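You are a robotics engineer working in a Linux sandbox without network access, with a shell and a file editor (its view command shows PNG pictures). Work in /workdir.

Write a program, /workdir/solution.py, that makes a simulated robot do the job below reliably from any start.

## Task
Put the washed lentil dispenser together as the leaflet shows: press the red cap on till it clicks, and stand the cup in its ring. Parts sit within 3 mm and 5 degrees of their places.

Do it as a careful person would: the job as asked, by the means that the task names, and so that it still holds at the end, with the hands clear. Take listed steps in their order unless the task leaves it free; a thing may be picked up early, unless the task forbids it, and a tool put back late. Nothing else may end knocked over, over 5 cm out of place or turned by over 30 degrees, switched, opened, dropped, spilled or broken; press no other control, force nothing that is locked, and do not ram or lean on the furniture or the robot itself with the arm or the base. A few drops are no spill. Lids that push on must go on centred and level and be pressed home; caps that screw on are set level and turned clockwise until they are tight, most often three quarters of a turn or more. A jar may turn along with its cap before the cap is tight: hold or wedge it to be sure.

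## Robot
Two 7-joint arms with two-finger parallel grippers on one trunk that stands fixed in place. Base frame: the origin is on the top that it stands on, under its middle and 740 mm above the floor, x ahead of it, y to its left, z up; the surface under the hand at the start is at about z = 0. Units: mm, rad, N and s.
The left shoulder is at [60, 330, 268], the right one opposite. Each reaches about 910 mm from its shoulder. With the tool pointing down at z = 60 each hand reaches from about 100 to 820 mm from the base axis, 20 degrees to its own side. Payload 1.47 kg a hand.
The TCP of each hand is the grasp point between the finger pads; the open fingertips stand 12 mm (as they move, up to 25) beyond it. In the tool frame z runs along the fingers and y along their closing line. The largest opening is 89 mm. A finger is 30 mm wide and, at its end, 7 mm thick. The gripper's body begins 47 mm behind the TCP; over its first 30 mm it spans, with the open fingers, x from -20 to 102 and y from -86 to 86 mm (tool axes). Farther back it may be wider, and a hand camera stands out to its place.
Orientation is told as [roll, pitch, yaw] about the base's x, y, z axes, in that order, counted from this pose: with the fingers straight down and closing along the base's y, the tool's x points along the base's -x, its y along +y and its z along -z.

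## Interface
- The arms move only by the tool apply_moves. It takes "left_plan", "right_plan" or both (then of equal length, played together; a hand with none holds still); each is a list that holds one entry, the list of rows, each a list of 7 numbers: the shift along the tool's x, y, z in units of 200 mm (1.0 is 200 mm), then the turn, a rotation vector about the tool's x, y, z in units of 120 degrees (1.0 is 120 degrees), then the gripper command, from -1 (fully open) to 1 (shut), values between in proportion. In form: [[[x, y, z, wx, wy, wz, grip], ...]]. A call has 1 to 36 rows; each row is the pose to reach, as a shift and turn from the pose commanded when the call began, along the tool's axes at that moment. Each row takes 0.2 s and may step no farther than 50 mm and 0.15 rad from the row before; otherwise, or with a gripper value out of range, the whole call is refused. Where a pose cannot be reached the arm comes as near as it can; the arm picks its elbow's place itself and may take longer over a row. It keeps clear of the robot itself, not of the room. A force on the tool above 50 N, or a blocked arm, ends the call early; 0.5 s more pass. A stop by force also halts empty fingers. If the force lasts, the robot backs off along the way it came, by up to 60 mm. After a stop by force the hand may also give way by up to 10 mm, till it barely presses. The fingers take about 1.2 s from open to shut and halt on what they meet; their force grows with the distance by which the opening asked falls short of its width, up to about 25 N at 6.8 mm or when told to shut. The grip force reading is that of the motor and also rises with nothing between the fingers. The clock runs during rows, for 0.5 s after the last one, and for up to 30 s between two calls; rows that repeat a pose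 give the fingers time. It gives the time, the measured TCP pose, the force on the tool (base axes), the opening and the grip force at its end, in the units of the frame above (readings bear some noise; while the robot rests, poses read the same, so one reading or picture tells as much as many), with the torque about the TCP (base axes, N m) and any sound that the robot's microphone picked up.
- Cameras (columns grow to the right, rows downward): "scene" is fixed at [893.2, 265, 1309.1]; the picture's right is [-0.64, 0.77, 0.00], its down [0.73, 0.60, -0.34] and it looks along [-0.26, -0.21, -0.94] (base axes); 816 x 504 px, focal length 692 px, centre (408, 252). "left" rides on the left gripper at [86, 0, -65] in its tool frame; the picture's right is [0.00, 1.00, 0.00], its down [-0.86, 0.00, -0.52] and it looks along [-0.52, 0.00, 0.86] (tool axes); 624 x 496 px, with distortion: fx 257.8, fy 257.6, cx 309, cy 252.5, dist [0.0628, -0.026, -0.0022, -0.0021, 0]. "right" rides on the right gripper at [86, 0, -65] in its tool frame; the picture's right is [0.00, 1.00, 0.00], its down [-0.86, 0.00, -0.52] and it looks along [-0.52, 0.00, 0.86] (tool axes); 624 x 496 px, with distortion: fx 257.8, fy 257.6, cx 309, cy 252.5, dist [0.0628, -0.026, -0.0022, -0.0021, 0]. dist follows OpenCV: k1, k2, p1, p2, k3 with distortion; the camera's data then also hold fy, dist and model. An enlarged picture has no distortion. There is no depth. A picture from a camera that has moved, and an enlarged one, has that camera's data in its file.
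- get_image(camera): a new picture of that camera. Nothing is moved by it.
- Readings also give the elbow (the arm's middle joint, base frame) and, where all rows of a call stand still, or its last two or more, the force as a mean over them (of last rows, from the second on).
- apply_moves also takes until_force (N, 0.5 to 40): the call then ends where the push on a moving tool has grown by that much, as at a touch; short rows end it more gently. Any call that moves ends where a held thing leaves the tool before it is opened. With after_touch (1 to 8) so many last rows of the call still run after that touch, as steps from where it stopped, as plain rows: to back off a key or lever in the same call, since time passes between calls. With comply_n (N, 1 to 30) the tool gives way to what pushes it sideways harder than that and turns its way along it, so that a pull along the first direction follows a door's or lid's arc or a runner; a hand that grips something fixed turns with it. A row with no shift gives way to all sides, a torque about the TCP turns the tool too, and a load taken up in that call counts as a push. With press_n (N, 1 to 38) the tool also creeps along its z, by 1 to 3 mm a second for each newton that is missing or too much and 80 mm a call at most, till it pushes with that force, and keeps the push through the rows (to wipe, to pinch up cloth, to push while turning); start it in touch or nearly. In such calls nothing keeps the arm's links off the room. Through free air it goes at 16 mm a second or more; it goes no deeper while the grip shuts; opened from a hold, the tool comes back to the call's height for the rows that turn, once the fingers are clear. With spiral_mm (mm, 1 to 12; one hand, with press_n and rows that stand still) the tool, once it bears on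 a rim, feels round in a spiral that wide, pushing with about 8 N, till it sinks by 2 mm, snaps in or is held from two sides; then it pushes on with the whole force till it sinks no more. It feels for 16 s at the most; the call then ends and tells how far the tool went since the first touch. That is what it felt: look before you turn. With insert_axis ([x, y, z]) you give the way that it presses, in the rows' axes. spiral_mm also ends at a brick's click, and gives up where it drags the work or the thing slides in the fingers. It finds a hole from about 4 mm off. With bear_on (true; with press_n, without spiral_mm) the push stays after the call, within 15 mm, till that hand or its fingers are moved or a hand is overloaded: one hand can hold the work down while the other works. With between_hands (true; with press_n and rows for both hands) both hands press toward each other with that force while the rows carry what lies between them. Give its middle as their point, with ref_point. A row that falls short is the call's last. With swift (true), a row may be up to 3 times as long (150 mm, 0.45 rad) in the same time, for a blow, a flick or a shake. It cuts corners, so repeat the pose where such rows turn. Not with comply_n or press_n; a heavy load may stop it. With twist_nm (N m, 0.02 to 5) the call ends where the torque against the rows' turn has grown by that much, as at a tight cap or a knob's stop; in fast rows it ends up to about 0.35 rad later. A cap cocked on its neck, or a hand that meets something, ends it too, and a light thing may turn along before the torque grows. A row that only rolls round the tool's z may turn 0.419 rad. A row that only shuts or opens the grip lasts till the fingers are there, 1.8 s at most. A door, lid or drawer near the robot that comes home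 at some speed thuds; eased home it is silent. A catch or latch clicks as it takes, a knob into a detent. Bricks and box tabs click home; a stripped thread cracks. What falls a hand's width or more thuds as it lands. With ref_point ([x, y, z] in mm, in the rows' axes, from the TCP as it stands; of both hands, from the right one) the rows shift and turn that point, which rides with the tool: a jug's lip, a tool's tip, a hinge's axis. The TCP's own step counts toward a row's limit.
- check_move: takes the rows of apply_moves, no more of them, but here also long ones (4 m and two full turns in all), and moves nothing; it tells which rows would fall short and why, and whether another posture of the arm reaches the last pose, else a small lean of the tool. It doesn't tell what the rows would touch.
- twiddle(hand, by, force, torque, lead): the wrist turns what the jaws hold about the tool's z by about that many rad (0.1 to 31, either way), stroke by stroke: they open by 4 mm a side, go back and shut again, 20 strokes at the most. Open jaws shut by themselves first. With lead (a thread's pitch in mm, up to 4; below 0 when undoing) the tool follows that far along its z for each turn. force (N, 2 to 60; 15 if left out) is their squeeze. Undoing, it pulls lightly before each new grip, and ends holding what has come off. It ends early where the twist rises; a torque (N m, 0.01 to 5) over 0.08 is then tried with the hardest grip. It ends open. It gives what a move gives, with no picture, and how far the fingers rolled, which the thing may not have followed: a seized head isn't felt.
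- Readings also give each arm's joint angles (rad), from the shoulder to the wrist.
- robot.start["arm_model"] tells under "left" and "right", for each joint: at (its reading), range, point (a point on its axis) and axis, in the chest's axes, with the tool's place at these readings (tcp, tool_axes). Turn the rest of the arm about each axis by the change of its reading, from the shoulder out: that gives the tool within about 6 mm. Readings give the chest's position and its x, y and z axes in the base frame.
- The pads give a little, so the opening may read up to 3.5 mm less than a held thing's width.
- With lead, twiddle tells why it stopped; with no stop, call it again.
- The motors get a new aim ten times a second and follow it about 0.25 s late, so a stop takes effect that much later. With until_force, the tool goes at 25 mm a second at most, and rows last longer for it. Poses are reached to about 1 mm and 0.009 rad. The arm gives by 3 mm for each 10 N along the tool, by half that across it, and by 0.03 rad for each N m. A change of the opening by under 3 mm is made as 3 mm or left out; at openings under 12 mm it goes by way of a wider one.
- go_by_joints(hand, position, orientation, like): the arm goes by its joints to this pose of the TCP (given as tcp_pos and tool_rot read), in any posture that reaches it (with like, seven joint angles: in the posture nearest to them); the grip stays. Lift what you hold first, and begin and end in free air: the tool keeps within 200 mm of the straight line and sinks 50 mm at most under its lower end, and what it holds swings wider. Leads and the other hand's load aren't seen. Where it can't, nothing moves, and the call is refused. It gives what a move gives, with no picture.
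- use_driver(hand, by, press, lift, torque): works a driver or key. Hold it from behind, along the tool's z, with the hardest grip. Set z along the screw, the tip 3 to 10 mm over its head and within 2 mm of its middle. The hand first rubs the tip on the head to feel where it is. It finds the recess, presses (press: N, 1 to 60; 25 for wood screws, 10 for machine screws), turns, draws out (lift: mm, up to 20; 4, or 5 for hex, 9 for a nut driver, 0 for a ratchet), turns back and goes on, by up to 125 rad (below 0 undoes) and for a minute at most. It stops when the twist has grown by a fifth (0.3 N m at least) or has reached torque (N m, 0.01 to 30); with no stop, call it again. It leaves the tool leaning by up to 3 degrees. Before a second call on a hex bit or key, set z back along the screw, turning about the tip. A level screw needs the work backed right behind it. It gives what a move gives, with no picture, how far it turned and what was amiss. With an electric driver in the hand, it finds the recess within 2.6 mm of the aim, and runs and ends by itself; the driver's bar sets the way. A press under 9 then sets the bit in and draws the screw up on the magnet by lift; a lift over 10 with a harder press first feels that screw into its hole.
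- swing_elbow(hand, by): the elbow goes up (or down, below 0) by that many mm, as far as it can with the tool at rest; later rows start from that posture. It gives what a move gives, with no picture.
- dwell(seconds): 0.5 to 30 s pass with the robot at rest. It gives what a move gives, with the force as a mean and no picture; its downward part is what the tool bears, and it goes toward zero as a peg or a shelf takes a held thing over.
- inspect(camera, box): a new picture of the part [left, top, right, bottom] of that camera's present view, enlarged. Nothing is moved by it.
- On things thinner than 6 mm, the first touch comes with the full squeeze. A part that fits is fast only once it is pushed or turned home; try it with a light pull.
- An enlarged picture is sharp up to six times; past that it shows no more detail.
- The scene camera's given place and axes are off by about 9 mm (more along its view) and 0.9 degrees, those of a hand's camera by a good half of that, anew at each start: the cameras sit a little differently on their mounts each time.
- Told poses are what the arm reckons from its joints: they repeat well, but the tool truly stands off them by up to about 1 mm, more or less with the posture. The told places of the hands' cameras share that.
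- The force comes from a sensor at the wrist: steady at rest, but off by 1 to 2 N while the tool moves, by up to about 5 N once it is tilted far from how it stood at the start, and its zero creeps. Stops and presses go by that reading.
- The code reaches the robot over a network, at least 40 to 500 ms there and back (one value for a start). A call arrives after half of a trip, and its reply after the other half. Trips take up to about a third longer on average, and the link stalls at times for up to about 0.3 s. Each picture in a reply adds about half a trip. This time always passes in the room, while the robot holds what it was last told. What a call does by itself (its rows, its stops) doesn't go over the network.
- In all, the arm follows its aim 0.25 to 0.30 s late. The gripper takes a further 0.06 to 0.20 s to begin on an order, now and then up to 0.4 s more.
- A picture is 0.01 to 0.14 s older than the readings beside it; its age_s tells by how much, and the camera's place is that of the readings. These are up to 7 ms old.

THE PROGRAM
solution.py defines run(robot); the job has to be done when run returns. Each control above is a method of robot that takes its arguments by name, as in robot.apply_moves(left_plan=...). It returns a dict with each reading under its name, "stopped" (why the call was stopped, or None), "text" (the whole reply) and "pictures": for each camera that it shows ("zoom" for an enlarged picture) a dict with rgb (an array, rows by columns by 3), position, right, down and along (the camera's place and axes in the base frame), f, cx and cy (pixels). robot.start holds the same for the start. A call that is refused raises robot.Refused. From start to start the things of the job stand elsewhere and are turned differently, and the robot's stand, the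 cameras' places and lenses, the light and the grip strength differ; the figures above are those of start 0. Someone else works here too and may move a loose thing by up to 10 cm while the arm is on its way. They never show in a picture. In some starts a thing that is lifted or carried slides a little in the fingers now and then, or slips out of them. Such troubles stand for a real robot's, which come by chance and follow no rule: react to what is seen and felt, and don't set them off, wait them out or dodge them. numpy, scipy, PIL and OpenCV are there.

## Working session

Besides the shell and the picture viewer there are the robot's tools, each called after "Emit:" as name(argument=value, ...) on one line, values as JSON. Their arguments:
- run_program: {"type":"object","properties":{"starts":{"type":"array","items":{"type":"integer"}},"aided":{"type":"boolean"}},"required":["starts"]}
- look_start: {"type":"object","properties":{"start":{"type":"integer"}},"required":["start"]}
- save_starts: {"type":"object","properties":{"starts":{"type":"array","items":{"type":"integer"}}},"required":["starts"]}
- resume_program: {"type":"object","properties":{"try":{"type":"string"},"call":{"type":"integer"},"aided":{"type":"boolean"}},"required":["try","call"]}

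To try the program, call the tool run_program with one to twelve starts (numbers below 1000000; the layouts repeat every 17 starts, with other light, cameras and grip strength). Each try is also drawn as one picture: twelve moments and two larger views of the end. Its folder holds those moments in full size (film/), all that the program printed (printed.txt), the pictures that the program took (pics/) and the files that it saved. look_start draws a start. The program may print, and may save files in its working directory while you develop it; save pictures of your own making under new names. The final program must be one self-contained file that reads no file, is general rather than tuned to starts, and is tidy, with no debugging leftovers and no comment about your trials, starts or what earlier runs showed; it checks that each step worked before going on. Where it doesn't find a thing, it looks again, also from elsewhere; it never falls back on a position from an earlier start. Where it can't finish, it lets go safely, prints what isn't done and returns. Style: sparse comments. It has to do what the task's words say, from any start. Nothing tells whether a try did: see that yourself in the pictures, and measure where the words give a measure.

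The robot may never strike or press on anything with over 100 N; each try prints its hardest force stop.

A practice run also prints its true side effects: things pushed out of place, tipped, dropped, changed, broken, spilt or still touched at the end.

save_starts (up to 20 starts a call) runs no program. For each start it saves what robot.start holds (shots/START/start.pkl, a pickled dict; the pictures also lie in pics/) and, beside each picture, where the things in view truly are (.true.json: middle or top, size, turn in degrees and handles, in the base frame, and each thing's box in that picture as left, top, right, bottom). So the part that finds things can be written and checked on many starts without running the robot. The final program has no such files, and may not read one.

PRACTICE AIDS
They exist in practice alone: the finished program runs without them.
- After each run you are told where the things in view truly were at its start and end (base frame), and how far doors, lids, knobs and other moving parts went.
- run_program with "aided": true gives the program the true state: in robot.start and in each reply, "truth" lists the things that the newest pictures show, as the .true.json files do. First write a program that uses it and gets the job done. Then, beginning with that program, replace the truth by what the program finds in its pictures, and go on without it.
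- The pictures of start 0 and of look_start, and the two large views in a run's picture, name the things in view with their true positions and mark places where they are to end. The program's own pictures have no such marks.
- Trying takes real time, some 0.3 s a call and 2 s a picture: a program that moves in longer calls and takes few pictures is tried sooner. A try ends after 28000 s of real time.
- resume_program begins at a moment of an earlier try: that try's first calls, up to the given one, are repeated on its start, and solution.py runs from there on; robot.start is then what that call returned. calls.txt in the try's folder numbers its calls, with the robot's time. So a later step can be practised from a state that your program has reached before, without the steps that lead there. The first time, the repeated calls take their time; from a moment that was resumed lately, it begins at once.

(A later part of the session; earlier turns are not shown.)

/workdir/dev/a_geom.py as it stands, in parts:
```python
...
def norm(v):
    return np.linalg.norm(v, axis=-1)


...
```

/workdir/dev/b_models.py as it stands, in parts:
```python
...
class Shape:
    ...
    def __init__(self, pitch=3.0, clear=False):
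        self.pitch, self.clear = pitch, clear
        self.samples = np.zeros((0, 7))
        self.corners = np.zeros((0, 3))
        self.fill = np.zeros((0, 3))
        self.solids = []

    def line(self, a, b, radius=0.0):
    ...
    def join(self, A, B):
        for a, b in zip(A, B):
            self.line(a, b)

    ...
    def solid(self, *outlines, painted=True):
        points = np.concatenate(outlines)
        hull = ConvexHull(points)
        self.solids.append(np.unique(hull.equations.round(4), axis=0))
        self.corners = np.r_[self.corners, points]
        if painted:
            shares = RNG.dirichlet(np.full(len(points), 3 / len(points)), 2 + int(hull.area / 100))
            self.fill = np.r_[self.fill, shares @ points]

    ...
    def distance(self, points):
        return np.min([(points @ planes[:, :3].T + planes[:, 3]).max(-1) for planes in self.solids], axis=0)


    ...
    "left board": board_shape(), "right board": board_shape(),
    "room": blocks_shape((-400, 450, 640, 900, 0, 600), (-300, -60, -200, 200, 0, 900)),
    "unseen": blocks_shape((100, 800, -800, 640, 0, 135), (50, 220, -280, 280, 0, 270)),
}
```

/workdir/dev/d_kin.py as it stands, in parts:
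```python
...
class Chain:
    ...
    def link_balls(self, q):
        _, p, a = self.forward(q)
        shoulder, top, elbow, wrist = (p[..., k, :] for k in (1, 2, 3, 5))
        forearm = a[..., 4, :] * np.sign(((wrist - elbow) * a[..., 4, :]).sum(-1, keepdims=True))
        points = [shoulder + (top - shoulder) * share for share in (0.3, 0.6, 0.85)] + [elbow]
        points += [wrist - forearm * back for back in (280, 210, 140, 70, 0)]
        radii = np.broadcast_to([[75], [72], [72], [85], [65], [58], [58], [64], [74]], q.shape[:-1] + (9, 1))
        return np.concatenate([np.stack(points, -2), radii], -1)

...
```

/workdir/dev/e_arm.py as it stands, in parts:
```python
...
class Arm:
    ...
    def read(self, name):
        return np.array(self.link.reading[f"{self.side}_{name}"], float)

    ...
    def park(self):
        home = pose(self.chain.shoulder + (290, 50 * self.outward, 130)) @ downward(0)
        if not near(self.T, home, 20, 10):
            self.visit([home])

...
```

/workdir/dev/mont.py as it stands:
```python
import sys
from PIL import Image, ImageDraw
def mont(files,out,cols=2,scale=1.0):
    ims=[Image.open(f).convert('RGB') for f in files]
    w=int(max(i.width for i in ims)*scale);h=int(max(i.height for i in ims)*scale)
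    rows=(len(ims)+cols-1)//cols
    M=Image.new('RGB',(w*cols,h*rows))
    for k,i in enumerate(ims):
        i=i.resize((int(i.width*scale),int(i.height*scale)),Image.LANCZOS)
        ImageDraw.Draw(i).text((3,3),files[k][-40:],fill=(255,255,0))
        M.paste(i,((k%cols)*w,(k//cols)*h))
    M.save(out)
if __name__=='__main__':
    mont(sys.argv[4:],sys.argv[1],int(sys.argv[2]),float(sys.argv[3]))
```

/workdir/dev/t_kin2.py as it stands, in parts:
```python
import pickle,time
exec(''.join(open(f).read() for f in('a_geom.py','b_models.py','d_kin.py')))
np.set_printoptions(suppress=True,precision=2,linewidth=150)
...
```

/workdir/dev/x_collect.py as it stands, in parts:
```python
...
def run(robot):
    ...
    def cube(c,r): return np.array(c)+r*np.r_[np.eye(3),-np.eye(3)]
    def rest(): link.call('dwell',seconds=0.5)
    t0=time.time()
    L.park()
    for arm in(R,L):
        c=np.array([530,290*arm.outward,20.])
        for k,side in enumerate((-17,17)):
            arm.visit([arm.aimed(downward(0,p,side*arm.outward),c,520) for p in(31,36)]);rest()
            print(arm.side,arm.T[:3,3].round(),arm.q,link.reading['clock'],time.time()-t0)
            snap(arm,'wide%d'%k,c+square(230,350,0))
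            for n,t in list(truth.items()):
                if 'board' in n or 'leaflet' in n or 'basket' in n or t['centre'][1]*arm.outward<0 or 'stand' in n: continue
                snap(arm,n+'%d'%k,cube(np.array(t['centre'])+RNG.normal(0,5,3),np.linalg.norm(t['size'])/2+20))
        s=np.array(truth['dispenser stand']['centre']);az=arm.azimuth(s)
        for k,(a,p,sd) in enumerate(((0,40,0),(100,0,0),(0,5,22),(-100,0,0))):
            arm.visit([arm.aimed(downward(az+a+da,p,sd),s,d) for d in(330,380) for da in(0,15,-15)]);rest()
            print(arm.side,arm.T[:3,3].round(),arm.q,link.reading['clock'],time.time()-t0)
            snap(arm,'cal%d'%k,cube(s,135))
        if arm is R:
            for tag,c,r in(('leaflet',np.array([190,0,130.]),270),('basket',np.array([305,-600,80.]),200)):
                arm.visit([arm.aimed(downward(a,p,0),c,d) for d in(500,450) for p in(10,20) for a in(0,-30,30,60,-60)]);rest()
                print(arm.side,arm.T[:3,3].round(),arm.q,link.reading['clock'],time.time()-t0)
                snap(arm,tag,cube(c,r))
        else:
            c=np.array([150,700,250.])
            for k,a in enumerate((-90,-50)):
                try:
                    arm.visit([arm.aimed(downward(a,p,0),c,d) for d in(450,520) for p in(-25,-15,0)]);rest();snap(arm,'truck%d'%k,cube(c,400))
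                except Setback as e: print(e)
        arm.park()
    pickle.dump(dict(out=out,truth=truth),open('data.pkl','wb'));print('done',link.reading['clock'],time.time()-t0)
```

```bash
cd /workdir/dev; python - <<'E'
import re
s=open('b_models.py').read()
s=s.replace("self.solids = []\n","self.solids, self.bounds = [], []\n")
s=s.replace("        self.corners = np.r_[self.corners, points]\n","        self.bounds.append((points.min(0), points.max(0)))\n        self.corners = np.r_[self.corners, points]\n")
s=s.replace("""        return np.min([(points @ planes[:, :3].T + planes[:, 3]).max(-1) for planes in self.solids], axis=0)
""","""        least = np.inf
        for planes, (low, high) in zip(self.solids, self.bounds):
            height = (points @ planes[:, :3].T + planes[:, 3]).max(-1)
            outside = norm(points - points.clip(low, high))
            least = np.minimum(least, np.where(outside > 0, np.maximum(outside, height), height))
        return least
""")
s=s.replace("(-300, -60, -200, 200, 0, 900)","(-200, 40, -70, 70, 0, 900)").replace("(50, 220, -280, 280, 0, 270)","(70, 220, -260, 260, 0, 270)")
open('b_models.py','w').write(s)
s=open('d_kin.py').read()
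s=s.replace("for share in (0.3, 0.6, 0.85)]","for share in (0.5, 0.8)]").replace("[[75], [72], [72], [85]","[[70], [70], [85]").replace("(9, 1)","(8, 1)")
open('d_kin.py','w').write(s)
E
cat a_geom.py b_models.py c_view.py d_kin.py e_arm.py x_collect.py > ../solution.py; python fake.py 0 6 11
```

```text
right [ 397. -415.  414.] [ 0.44 -0.97 -0.59  2.31 -0.17  1.16 -0.11] 0.0 0.11637663841247559
right [ 397. -166.  414.] [ 0.82 -0.52 -0.01  2.14 -0.6   1.41  0.96] 0.0 0.21065425872802734
right [ 372. -105.  257.] [ 1.27 -0.91 -0.69  2.81 -1.06  0.59  0.74] 0.0 0.31376004219055176
right [467.  -5. 298.] [ 0.67  0.14 -0.    1.67  0.    1.33 -1.7 ] 0.0 0.38088130950927734
right [543. -95. 281.] [ 0.22  0.22  0.08  1.65  0.38  1.34 -0.45] 0.0 0.44544506072998047
right [496. -46. 298.] [ 0.58  0.14 -0.    1.67  0.    1.33  1.7 ] 0.0 0.5110657215118408
right [201.  -0. 544.] [ 1.86 -0.23 -0.42  1.32 -0.29  1.99  1.32] 0.0 0.5967469215393066
right [ 316. -600.  494.] [ 0.21 -0.5  -0.71  1.61 -0.24  1.75 -0.52] 0.0 0.6811754703521729
left [398. 413. 414.] [-0.04 -0.78 -0.33  2.31  0.24  1.18 -0.46] 0.0 0.7881553173065186
left [398. 165. 414.] [ 0.28 -0.58  0.37  2.16 -0.37  1.28  0.76] 0.0 0.8934013843536377
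left [378.  65. 257.] [ 0.01 -0.77  0.74  2.73  1.07  0.5  -0.76] 0.0 1.0052337646484375
left [498.  -1. 298.] [0.65 0.25 0.   1.53 0.   1.36 1.7 ] 0.0 1.0741784572601318
left [430. -98. 281.] [ 1.07  0.32 -0.07  1.51 -0.38  1.36  0.42] 0.0 1.1392319202423096
left [465. -39. 298.] [ 0.74  0.24  0.    1.54  0.    1.36 -1.7 ] 0.0 1.2026174068450928
done 0.0 1.3922467231750488
calls 27
right [ 398. -415.  415.] [-0.58 -0.7  -0.01  2.28  0.56  1.31 -0.74] 0.0 0.10233187675476074
right [ 397. -166.  415.] [ 0.28 -0.58  0.36  2.16 -0.37  1.28  0.75] 0.0 0.20170187950134277
right [ 306. -167.  304.] [-0.03 -1.23  0.22  2.85  0.82  1.14 -1.11] 0.0 0.30312466621398926
right [372. -20. 298.] [ 0.78 -0.13 -0.    1.98 -0.    1.29 -1.69] 0.0 0.3710594177246094
right [ 458. -102.  282.] [ 0.26 -0.03  0.07  1.95  0.4   1.32 -0.53] 0.0 0.43343353271484375
right [405. -58. 298.] [ 0.67 -0.14 -0.    1.99 -0.    1.29  1.69] 0.0 0.4907684326171875
right [201.  -1. 545.] [ 1.86 -0.23 -0.42  1.32 -0.29  1.99  1.32] 0.0 0.5619368553161621
right [ 316. -601.  495.] [ 0.21 -0.5  -0.71  1.61 -0.24  1.75 -0.52] 0.0 0.6308867931365967
left [398. 414. 415.] [-0.04 -0.77 -0.33  2.31  0.24  1.18 -0.46] 0.0 0.7159621715545654
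left [398. 166. 415.] [ 0.27 -0.58  0.37  2.16 -0.37  1.28  0.76] 0.0 0.8144223690032959
left [329.  87. 257.] [ 0.29 -0.85  0.32  2.84  0.96  0.71 -1.14] 0.0 0.9093787670135498
left [408. -15. 298.] [ 0.78  0.04  0.    1.8  -0.    1.31  1.69] 0.0 0.9602036476135254
left [ 328. -102.  281.] [ 1.26  0.13 -0.08  1.77 -0.39  1.32  0.48] 0.0 1.019017219543457
left [370. -50. 298.] [ 0.89  0.04  0.    1.8  -0.    1.31 -1.69] 0.0 1.0670688152313232
done 0.0 1.2379591464996338
calls 28
right [ 398. -416.  414.] [ 0.45 -0.96 -0.59  2.31 -0.17  1.16 -0.11] 0.0 0.10369753837585449
right [ 398. -167.  415.] [ 0.81 -0.53 -0.01  2.14 -0.6   1.41  0.96] 0.0 0.20408010482788086
right [ 368. -179.  257.] [ 0.36 -0.94 -0.02  2.93  0.55  0.58 -0.86] 0.0 0.3080782890319824
right [444. -57. 298.] [ 0.62 -0.03 -0.    1.87  0.    1.3  -1.69] 0.0 0.3758425712585449
right [ 516. -153.  281.] [ 0.12  0.07  0.08  1.84  0.4   1.32 -0.5 ] 0.0 0.443162202835083
right [ 470. -101.  298.] [ 0.51 -0.03 -0.    1.88  0.    1.3   1.69] 0.0 0.5103418827056885
right [202.  -1. 544.] [ 1.86 -0.23 -0.42  1.33 -0.29  1.99  1.32] 0.0 0.6015236377716064
right [ 317. -601.  494.] [ 0.21 -0.49 -0.71  1.61 -0.24  1.75 -0.52] 0.0 0.6881599426269531
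left [399. 413. 415.] [ 0.45 -0.96 -0.59  2.31 -0.17  1.16 -0.1 ] 0.0 0.7967419624328613
left [399. 165. 414.] [ 0.82 -0.52 -0.01  2.14 -0.61  1.4   0.96] 0.0 0.9054341316223145
left [364.  21. 257.] [ 1.51 -0.67 -0.77  2.67 -1.06  0.44  0.76] 0.0 1.02150559425354
left [477. -56. 297.] [ 0.75  0.32  0.    1.44 -0.    1.39  1.7 ] 0.0 1.0908548831939697
left [ 400. -146.  281.] [ 1.16  0.39 -0.07  1.41 -0.37  1.38  0.4 ] 0.0 1.157902717590332
left [439. -91. 297.] [ 0.84  0.31  0.    1.44 -0.    1.39 -1.7 ] 0.0 1.2227210998535156
done 0.0 1.4208595752716064
calls 26
```

```bash
cd /workdir/dev; sed -i 's/for p in(10,20) for a in/for p in((-15,0) if tag=="leaflet" else (10,20)) for a in/' x_collect.py; cat a_geom.py b_models.py c_view.py d_kin.py e_arm.py x_collect.py > ../solution.py; python fake.py 0 | sed -n 7,8p
```

```text
right [350. -93. 501.] [ 0.51 -0.09  0.01  1.33  0.25  2.02  1.13] 0.0 0.5941662788391113
right [ 316. -600.  494.] [-0.34 -0.35 -0.4   1.62 -0.02  1.72 -0.73] 0.0 0.6784572601318359
```

Emit:
run_program(starts=[0], aided=true)

```text
start 0: the program crashed; ended at 10 s after 9 calls; force stops 0; side effects: none; picture: runs/008_start0/film.png
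truly, at the start (base frame, mm): dispenser stand middle [485.0, -23.0, 52.0], turned 115.0 degrees; drip tray middle [606.0, -351.0, 20.0], turned -104.0 degrees; wheel housing middle [453.0, 195.0, 49.0], turned 87.0 degrees; paddle wheel middle [460.0, 295.0, 39.0], turned -3.0 degrees; knob axle middle [543.0, 268.0, 28.0], turned 88.0 degrees; lentil hopper middle [373.0, -331.0, 54.0], turned -80.0 degrees; stone sieve middle [394.0, -216.0, 20.0], turned -84.0 degrees; hopper lid middle [586.0, -237.0, 24.0], turned 89.0 degrees; portion cup middle [655.0, 170.0, 34.0], turned -6.0 degrees; axle cap middle [582.0, 179.0, 20.0], turned 178.0 degrees; wheel board middle [528.0, 271.0, 20.0], turned 87.0 degrees; dispenser leaflet middle [194.0, 27.0, 133.0], turned 82.0 degrees; hopper board middle [525.0, -306.0, 5.0], turned 89.0 degrees
truly, at the end (base frame, mm): dispenser stand middle [485.0, -23.0, 52.0], turned 115.0 degrees; drip tray middle [606.0, -351.0, 20.0], turned -104.0 degrees; wheel housing middle [453.0, 195.0, 49.0], turned 87.0 degrees; paddle wheel middle [460.0, 295.0, 39.0], turned -3.0 degrees; knob axle middle [543.0, 268.0, 28.0], turned 88.0 degrees; lentil hopper middle [373.0, -331.0, 54.0], turned -80.0 degrees; stone sieve middle [394.0, -216.0, 20.0], turned -84.0 degrees; hopper lid middle [586.0, -237.0, 24.0], turned 89.0 degrees; portion cup middle [655.0, 170.0, 34.0], turned -6.0 degrees; axle cap middle [582.0, 179.0, 20.0], turned 178.0 degrees; teal t-shirt middle [287.0, -604.0, 40.0], its own corners (two of the hem, then the upper outer ends) [[226.0, -630.0, 5.0], [277.0, -583.0, 5.0], [394.0, -616.0, 5.0], [311.0, -644.0, 5.0]], the middle of its top edge [303.0, -623.0, 83.0], 17% lying open; clothes basket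 middle [305.0, -592.0, 45.0], turned 90.0 degrees; hopper board middle [525.0, -306.0, 5.0], turned 89.0 degrees; wheel board middle [528.0, 271.0, 20.0], turned 87.0 degrees
right [ 397. -415.  415.] [ 0.421 -0.953 -0.579  2.313 -0.141  1.161 -0.133] 9.4 5.277068376541138
Traceback (most recent call last):
  File "solution.py", line 709, in run
    snap(arm,n+'%d'%k,cube(np.array(t['centre'])+RNG.normal(0,5,3),np.linalg.norm(t['size'])/2+20))
                                                                                  ~^^^^^^^^
KeyError: 'size'
```

```bash
cd /workdir; d=$(ls -d runs/* | tail -1); cat $d/printed.txt; ls $d $d/pics | head -80
```

```text
right [ 397. -415.  415.] [ 0.421 -0.953 -0.579  2.313 -0.141  1.161 -0.133] 9.4 5.277068376541138
Traceback (most recent call last):
  File "solution.py", line 709, in run
    snap(arm,n+'%d'%k,cube(np.array(t['centre'])+RNG.normal(0,5,3),np.linalg.norm(t['size'])/2+20))
                                                                                  ~^^^^^^^^
KeyError: 'size'
runs/008_start0:
calls.txt
film
film.png
pics
printed.txt
solution.py

runs/008_start0/pics:
000_left.json
000_left.png
000_right.json
000_right.png
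000_scene.json
000_scene.png
006_zoom.json
006_zoom.png
007_zoom.json
007_zoom.png
008_zoom.json
008_zoom.png
009_zoom.json
009_zoom.png
010_zoom.json
010_zoom.png
```

```bash
cd /workdir/dev; sed -i "s/if 'board' in n or/if 'shirt' in n or 'size' not in t or 'truck' in n or abs(t['centre'][1])>570 or t['centre'][2]<0 or 'board' in n or/" x_collect.py; cat a_geom.py b_models.py c_view.py d_kin.py e_arm.py x_collect.py > ../solution.py
```

```text
(no output)
```

Emit:
run_program(starts=[0], aided=true)

```text
start 0: the program ran to its end; ended at 77 s after 73 calls; force stops 0; side effects: none; picture: runs/009_start0/film.png
truly, at the start (base frame, mm): dispenser stand middle [485.0, -23.0, 52.0], turned 115.0 degrees; drip tray middle [606.0, -351.0, 20.0], turned -104.0 degrees; wheel housing middle [453.0, 195.0, 49.0], turned 87.0 degrees; paddle wheel middle [460.0, 295.0, 39.0], turned -3.0 degrees; knob axle middle [543.0, 268.0, 28.0], turned 88.0 degrees; lentil hopper middle [373.0, -331.0, 54.0], turned -80.0 degrees; stone sieve middle [394.0, -216.0, 20.0], turned -84.0 degrees; hopper lid middle [586.0, -237.0, 24.0], turned 89.0 degrees; portion cup middle [655.0, 170.0, 34.0], turned -6.0 degrees; axle cap middle [582.0, 179.0, 20.0], turned 178.0 degrees; wheel board middle [528.0, 271.0, 20.0], turned 87.0 degrees; dispenser leaflet middle [194.0, 27.0, 133.0], turned 82.0 degrees; hopper board middle [525.0, -306.0, 5.0], turned 89.0 degrees
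truly, at the end (base frame, mm): dispenser stand middle [485.0, -23.0, 52.0], turned 115.0 degrees; drip tray middle [606.0, -351.0, 20.0], turned -104.0 degrees; wheel housing middle [453.0, 195.0, 49.0], turned 87.0 degrees; paddle wheel middle [460.0, 295.0, 39.0], turned -3.0 degrees; knob axle middle [543.0, 268.0, 28.0], turned 88.0 degrees; lentil hopper middle [373.0, -331.0, 54.0], turned -80.0 degrees; stone sieve middle [394.0, -216.0, 20.0], turned -84.0 degrees; hopper lid middle [586.0, -237.0, 24.0], turned 89.0 degrees; portion cup middle [655.0, 170.0, 34.0], turned -6.0 degrees; axle cap middle [582.0, 179.0, 20.0], turned 178.0 degrees; teal t-shirt middle [287.0, -604.0, 40.0], its own corners (two of the hem, then the upper outer ends) [[226.0, -630.0, 5.0], [277.0, -583.0, 5.0], [394.0, -616.0, 5.0], [311.0, -644.0, 5.0]], the middle of its top edge [303.0, -623.0, 83.0], 17% lying open; clothes basket middle [305.0, -592.0, 45.0], turned 90.0 degrees; hopper board middle [525.0, -306.0, 5.0], turned 89.0 degrees; wheel board middle [528.0, 271.0, 20.0], turned 87.0 degrees
right [ 398. -415.  414.] [ 0.421 -0.948 -0.579  2.309 -0.143  1.164 -0.134] 9.4 6.1217262744903564
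right [ 398. -166.  415.] [ 0.768 -0.524  0.028  2.14  -0.585  1.396  0.939] 13.6 11.99509882926941
right [ 373. -104.  256.] [ 1.213 -0.881 -0.651  2.815 -1.012  0.539  0.709] 17.4 18.249407291412354
right [467.  -6. 298.] [ 0.637  0.141  0.04   1.669 -0.007  1.33  -1.693] 23.0 22.51762866973877
right [543. -95. 281.] [ 0.23   0.22   0.068  1.649  0.387  1.335 -0.45 ] 26.6 25.728150844573975
right [496. -46. 298.] [ 0.552  0.138  0.03   1.674 -0.009  1.326  1.7  ] 31.1 29.938339233398438
right [350. -94. 501.] [ 0.489 -0.089  0.023  1.335  0.253  2.018  1.131] 34.0 32.61358904838562
right [ 317. -600.  495.] [-0.33  -0.353 -0.405  1.614 -0.019  1.724 -0.724] 40.0 37.18790340423584
left [398. 413. 414.] [-0.037 -0.775 -0.333  2.309  0.237  1.175 -0.456] 45.0 40.87425661087036
left [398. 165. 414.] [ 0.281 -0.578  0.363  2.162 -0.372  1.279  0.763] 49.3 47.02832818031311
left [378.  65. 256.] [ 0.009 -0.764  0.735  2.724  1.065  0.497 -0.754] 54.8 53.904919385910034
left [498.  -1. 298.] [ 0.623  0.246  0.026  1.532 -0.003  1.363  1.698] 60.6 58.12717294692993
left [430. -98. 281.] [ 1.038  0.319 -0.031  1.517 -0.387  1.361  0.426] 64.2 60.72214126586914
left [465. -40. 297.] [ 0.681  0.239  0.07   1.545 -0.017  1.354 -1.684] 68.7 64.26438665390015
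go_by_joints was refused: it found no way there; nothing moved
done 76.9 71.97399091720581
```

```bash
cd /workdir; d=$(ls -d runs/* | tail -1); rm -f view/m.png; python dev/mont.py view/m.png 6 0.45 $d/pics/*zoom.png; ls -la $d
```

```text
total 31732
drwxr-xr-x  4 agent agent     4096 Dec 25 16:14 .
drwxr-xr-x 10 agent agent     4096 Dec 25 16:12 ..
-rw-r--r--  1 agent agent     1370 Jan  1  1970 calls.txt
-rw-r--r--  1 agent agent 30762865 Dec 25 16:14 data.pkl
drwxr-xr-x  2 agent agent     4096 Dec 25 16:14 film
-rw-r--r--  1 agent agent  1668437 Jan  1  1970 film.png
drwxr-xr-x  2 agent agent     4096 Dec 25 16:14 pics
-rw-r--r--  1 agent agent     1459 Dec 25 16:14 printed.txt
-rw-r--r--  1 agent agent    29344 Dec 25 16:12 solution.py
```

View /workdir/view/m.png

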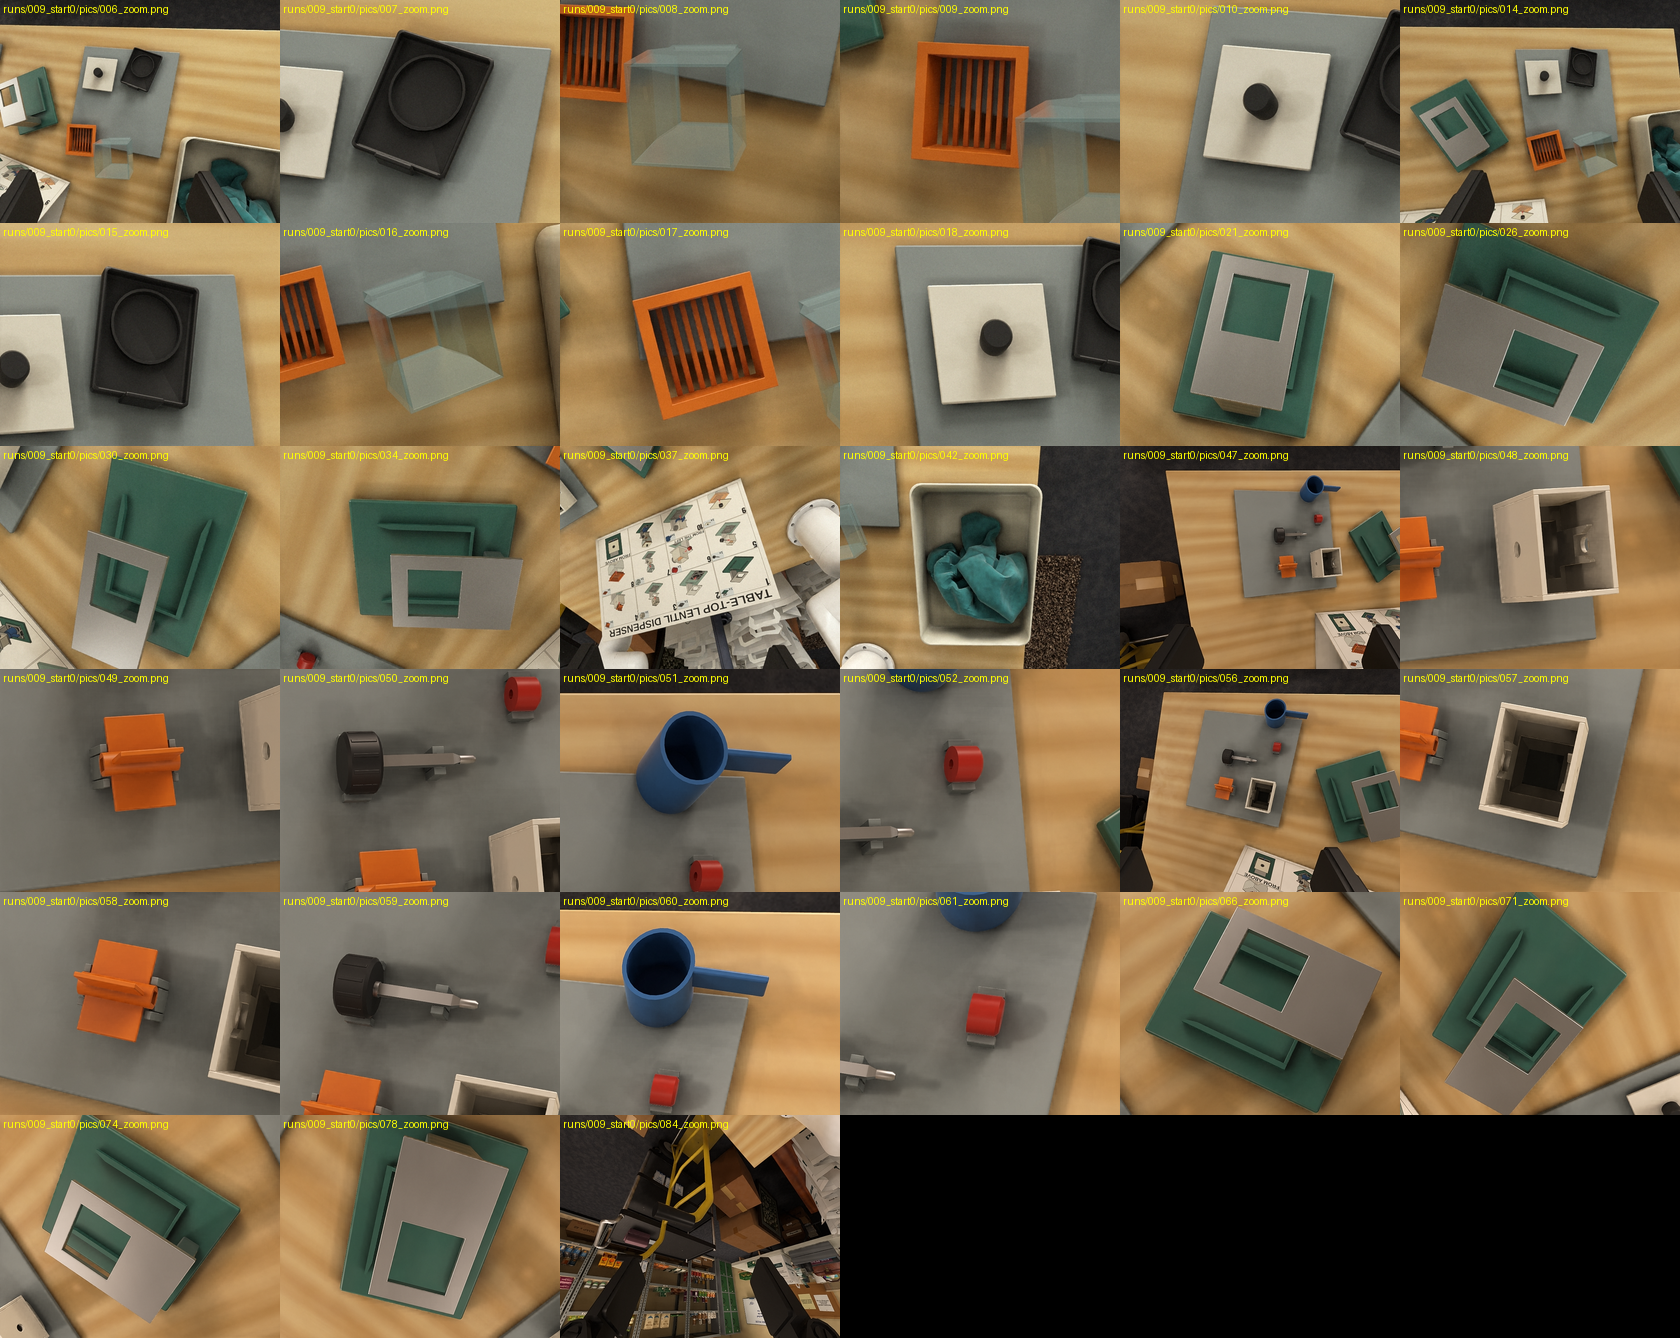

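```bash
cd /workdir; tail -12 runs/009_start0/calls.txt; df -h . | tail -1; python - <<'E'
import pickle
d=pickle.load(open('runs/009_start0/data.pkl','rb'))
for n,t in d['truth'].items(): print(n,{k:v for k,v in t.items() if k in('centre','size','yaw')})
E
```

```text
61 60.8 s inspect
62 63.1 s go_by_joints
63 64.2 s dwell
64 64.3 s inspect
65 67.6 s go_by_joints
66 68.7 s dwell
67 68.8 s inspect
68 71.2 s go_by_joints
69 72.7 s go_by_joints
70 73.8 s dwell
71 73.9 s inspect
72 76.9 s go_by_joints
/dev/vda        252G  1.6G   80G   2% /
dispenser stand {'centre': [485.0, -23.0, 52.0], 'size': [140.0, 185.0, 103.0], 'yaw': 115.0}
drip tray {'centre': [606.0, -351.0, 20.0], 'size': [82.0, 104.0, 22.0], 'yaw': -104.0}
wheel housing {'centre': [453.0, 195.0, 49.0], 'size': [54.0, 70.0, 80.0], 'yaw': 87.0}
paddle wheel {'centre': [460.0, 295.0, 39.0], 'size': [56.0, 56.0, 46.0], 'yaw': -3.0}
knob axle {'centre': [543.0, 268.0, 28.0], 'size': [38.0, 38.0, 88.0], 'yaw': 88.0}
lentil hopper {'centre': [373.0, -331.0, 54.0], 'size': [84.0, 84.0, 92.0], 'yaw': -80.0}
stone sieve {'centre': [394.0, -216.0, 20.0], 'size': [88.0, 88.0, 21.0], 'yaw': -84.0}
hopper lid {'centre': [586.0, -237.0, 24.0], 'size': [90.0, 90.0, 30.0], 'yaw': 89.0}
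portion cup {'centre': [655.0, 170.0, 34.0], 'size': [50.0, 100.0, 50.0], 'yaw': -6.0}
axle cap {'centre': [582.0, 179.0, 20.0], 'size': [22.0, 22.0, 18.0], 'yaw': 178.0}
wheel board {'centre': [528.0, 271.0, 20.0], 'size': [270.0, 280.0, 40.0], 'yaw': 87.0}
dispenser leaflet {'centre': [194.0, 27.0, 133.0], 'size': [420.0, 193.0, 265.0], 'yaw': 82.0}
hopper board {'centre': [525.0, -306.0, 5.0], 'size': [270.0, 280.0, 9.0], 'yaw': 89.0}
teal t-shirt {'centre': [287.0, -604.0, 40.0]}
clothes basket {'centre': [305.0, -592.0, 45.0], 'size': [220.0, 290.0, 90.0], 'yaw': 90.0}
```

```bash
cd /workdir/dev; python - <<'E'
s=open('x_collect.py').read()
s=s[:s.index("        else:\n            c=np.array([150")]+s[s.index("        arm.park()"):]
s='\n'.join(l for l in s.split('\n') if not l.strip().startswith('print(arm.side'))
open('x_collect.py','w').write(s)
E
cat a_geom.py b_models.py c_view.py d_kin.py e_arm.py x_collect.py > ../solution.py; python fake.py 1 2 3 4 5 6 7 8 9 10 11 12 13 14 15 16 | grep -c done
```

```text
16
```

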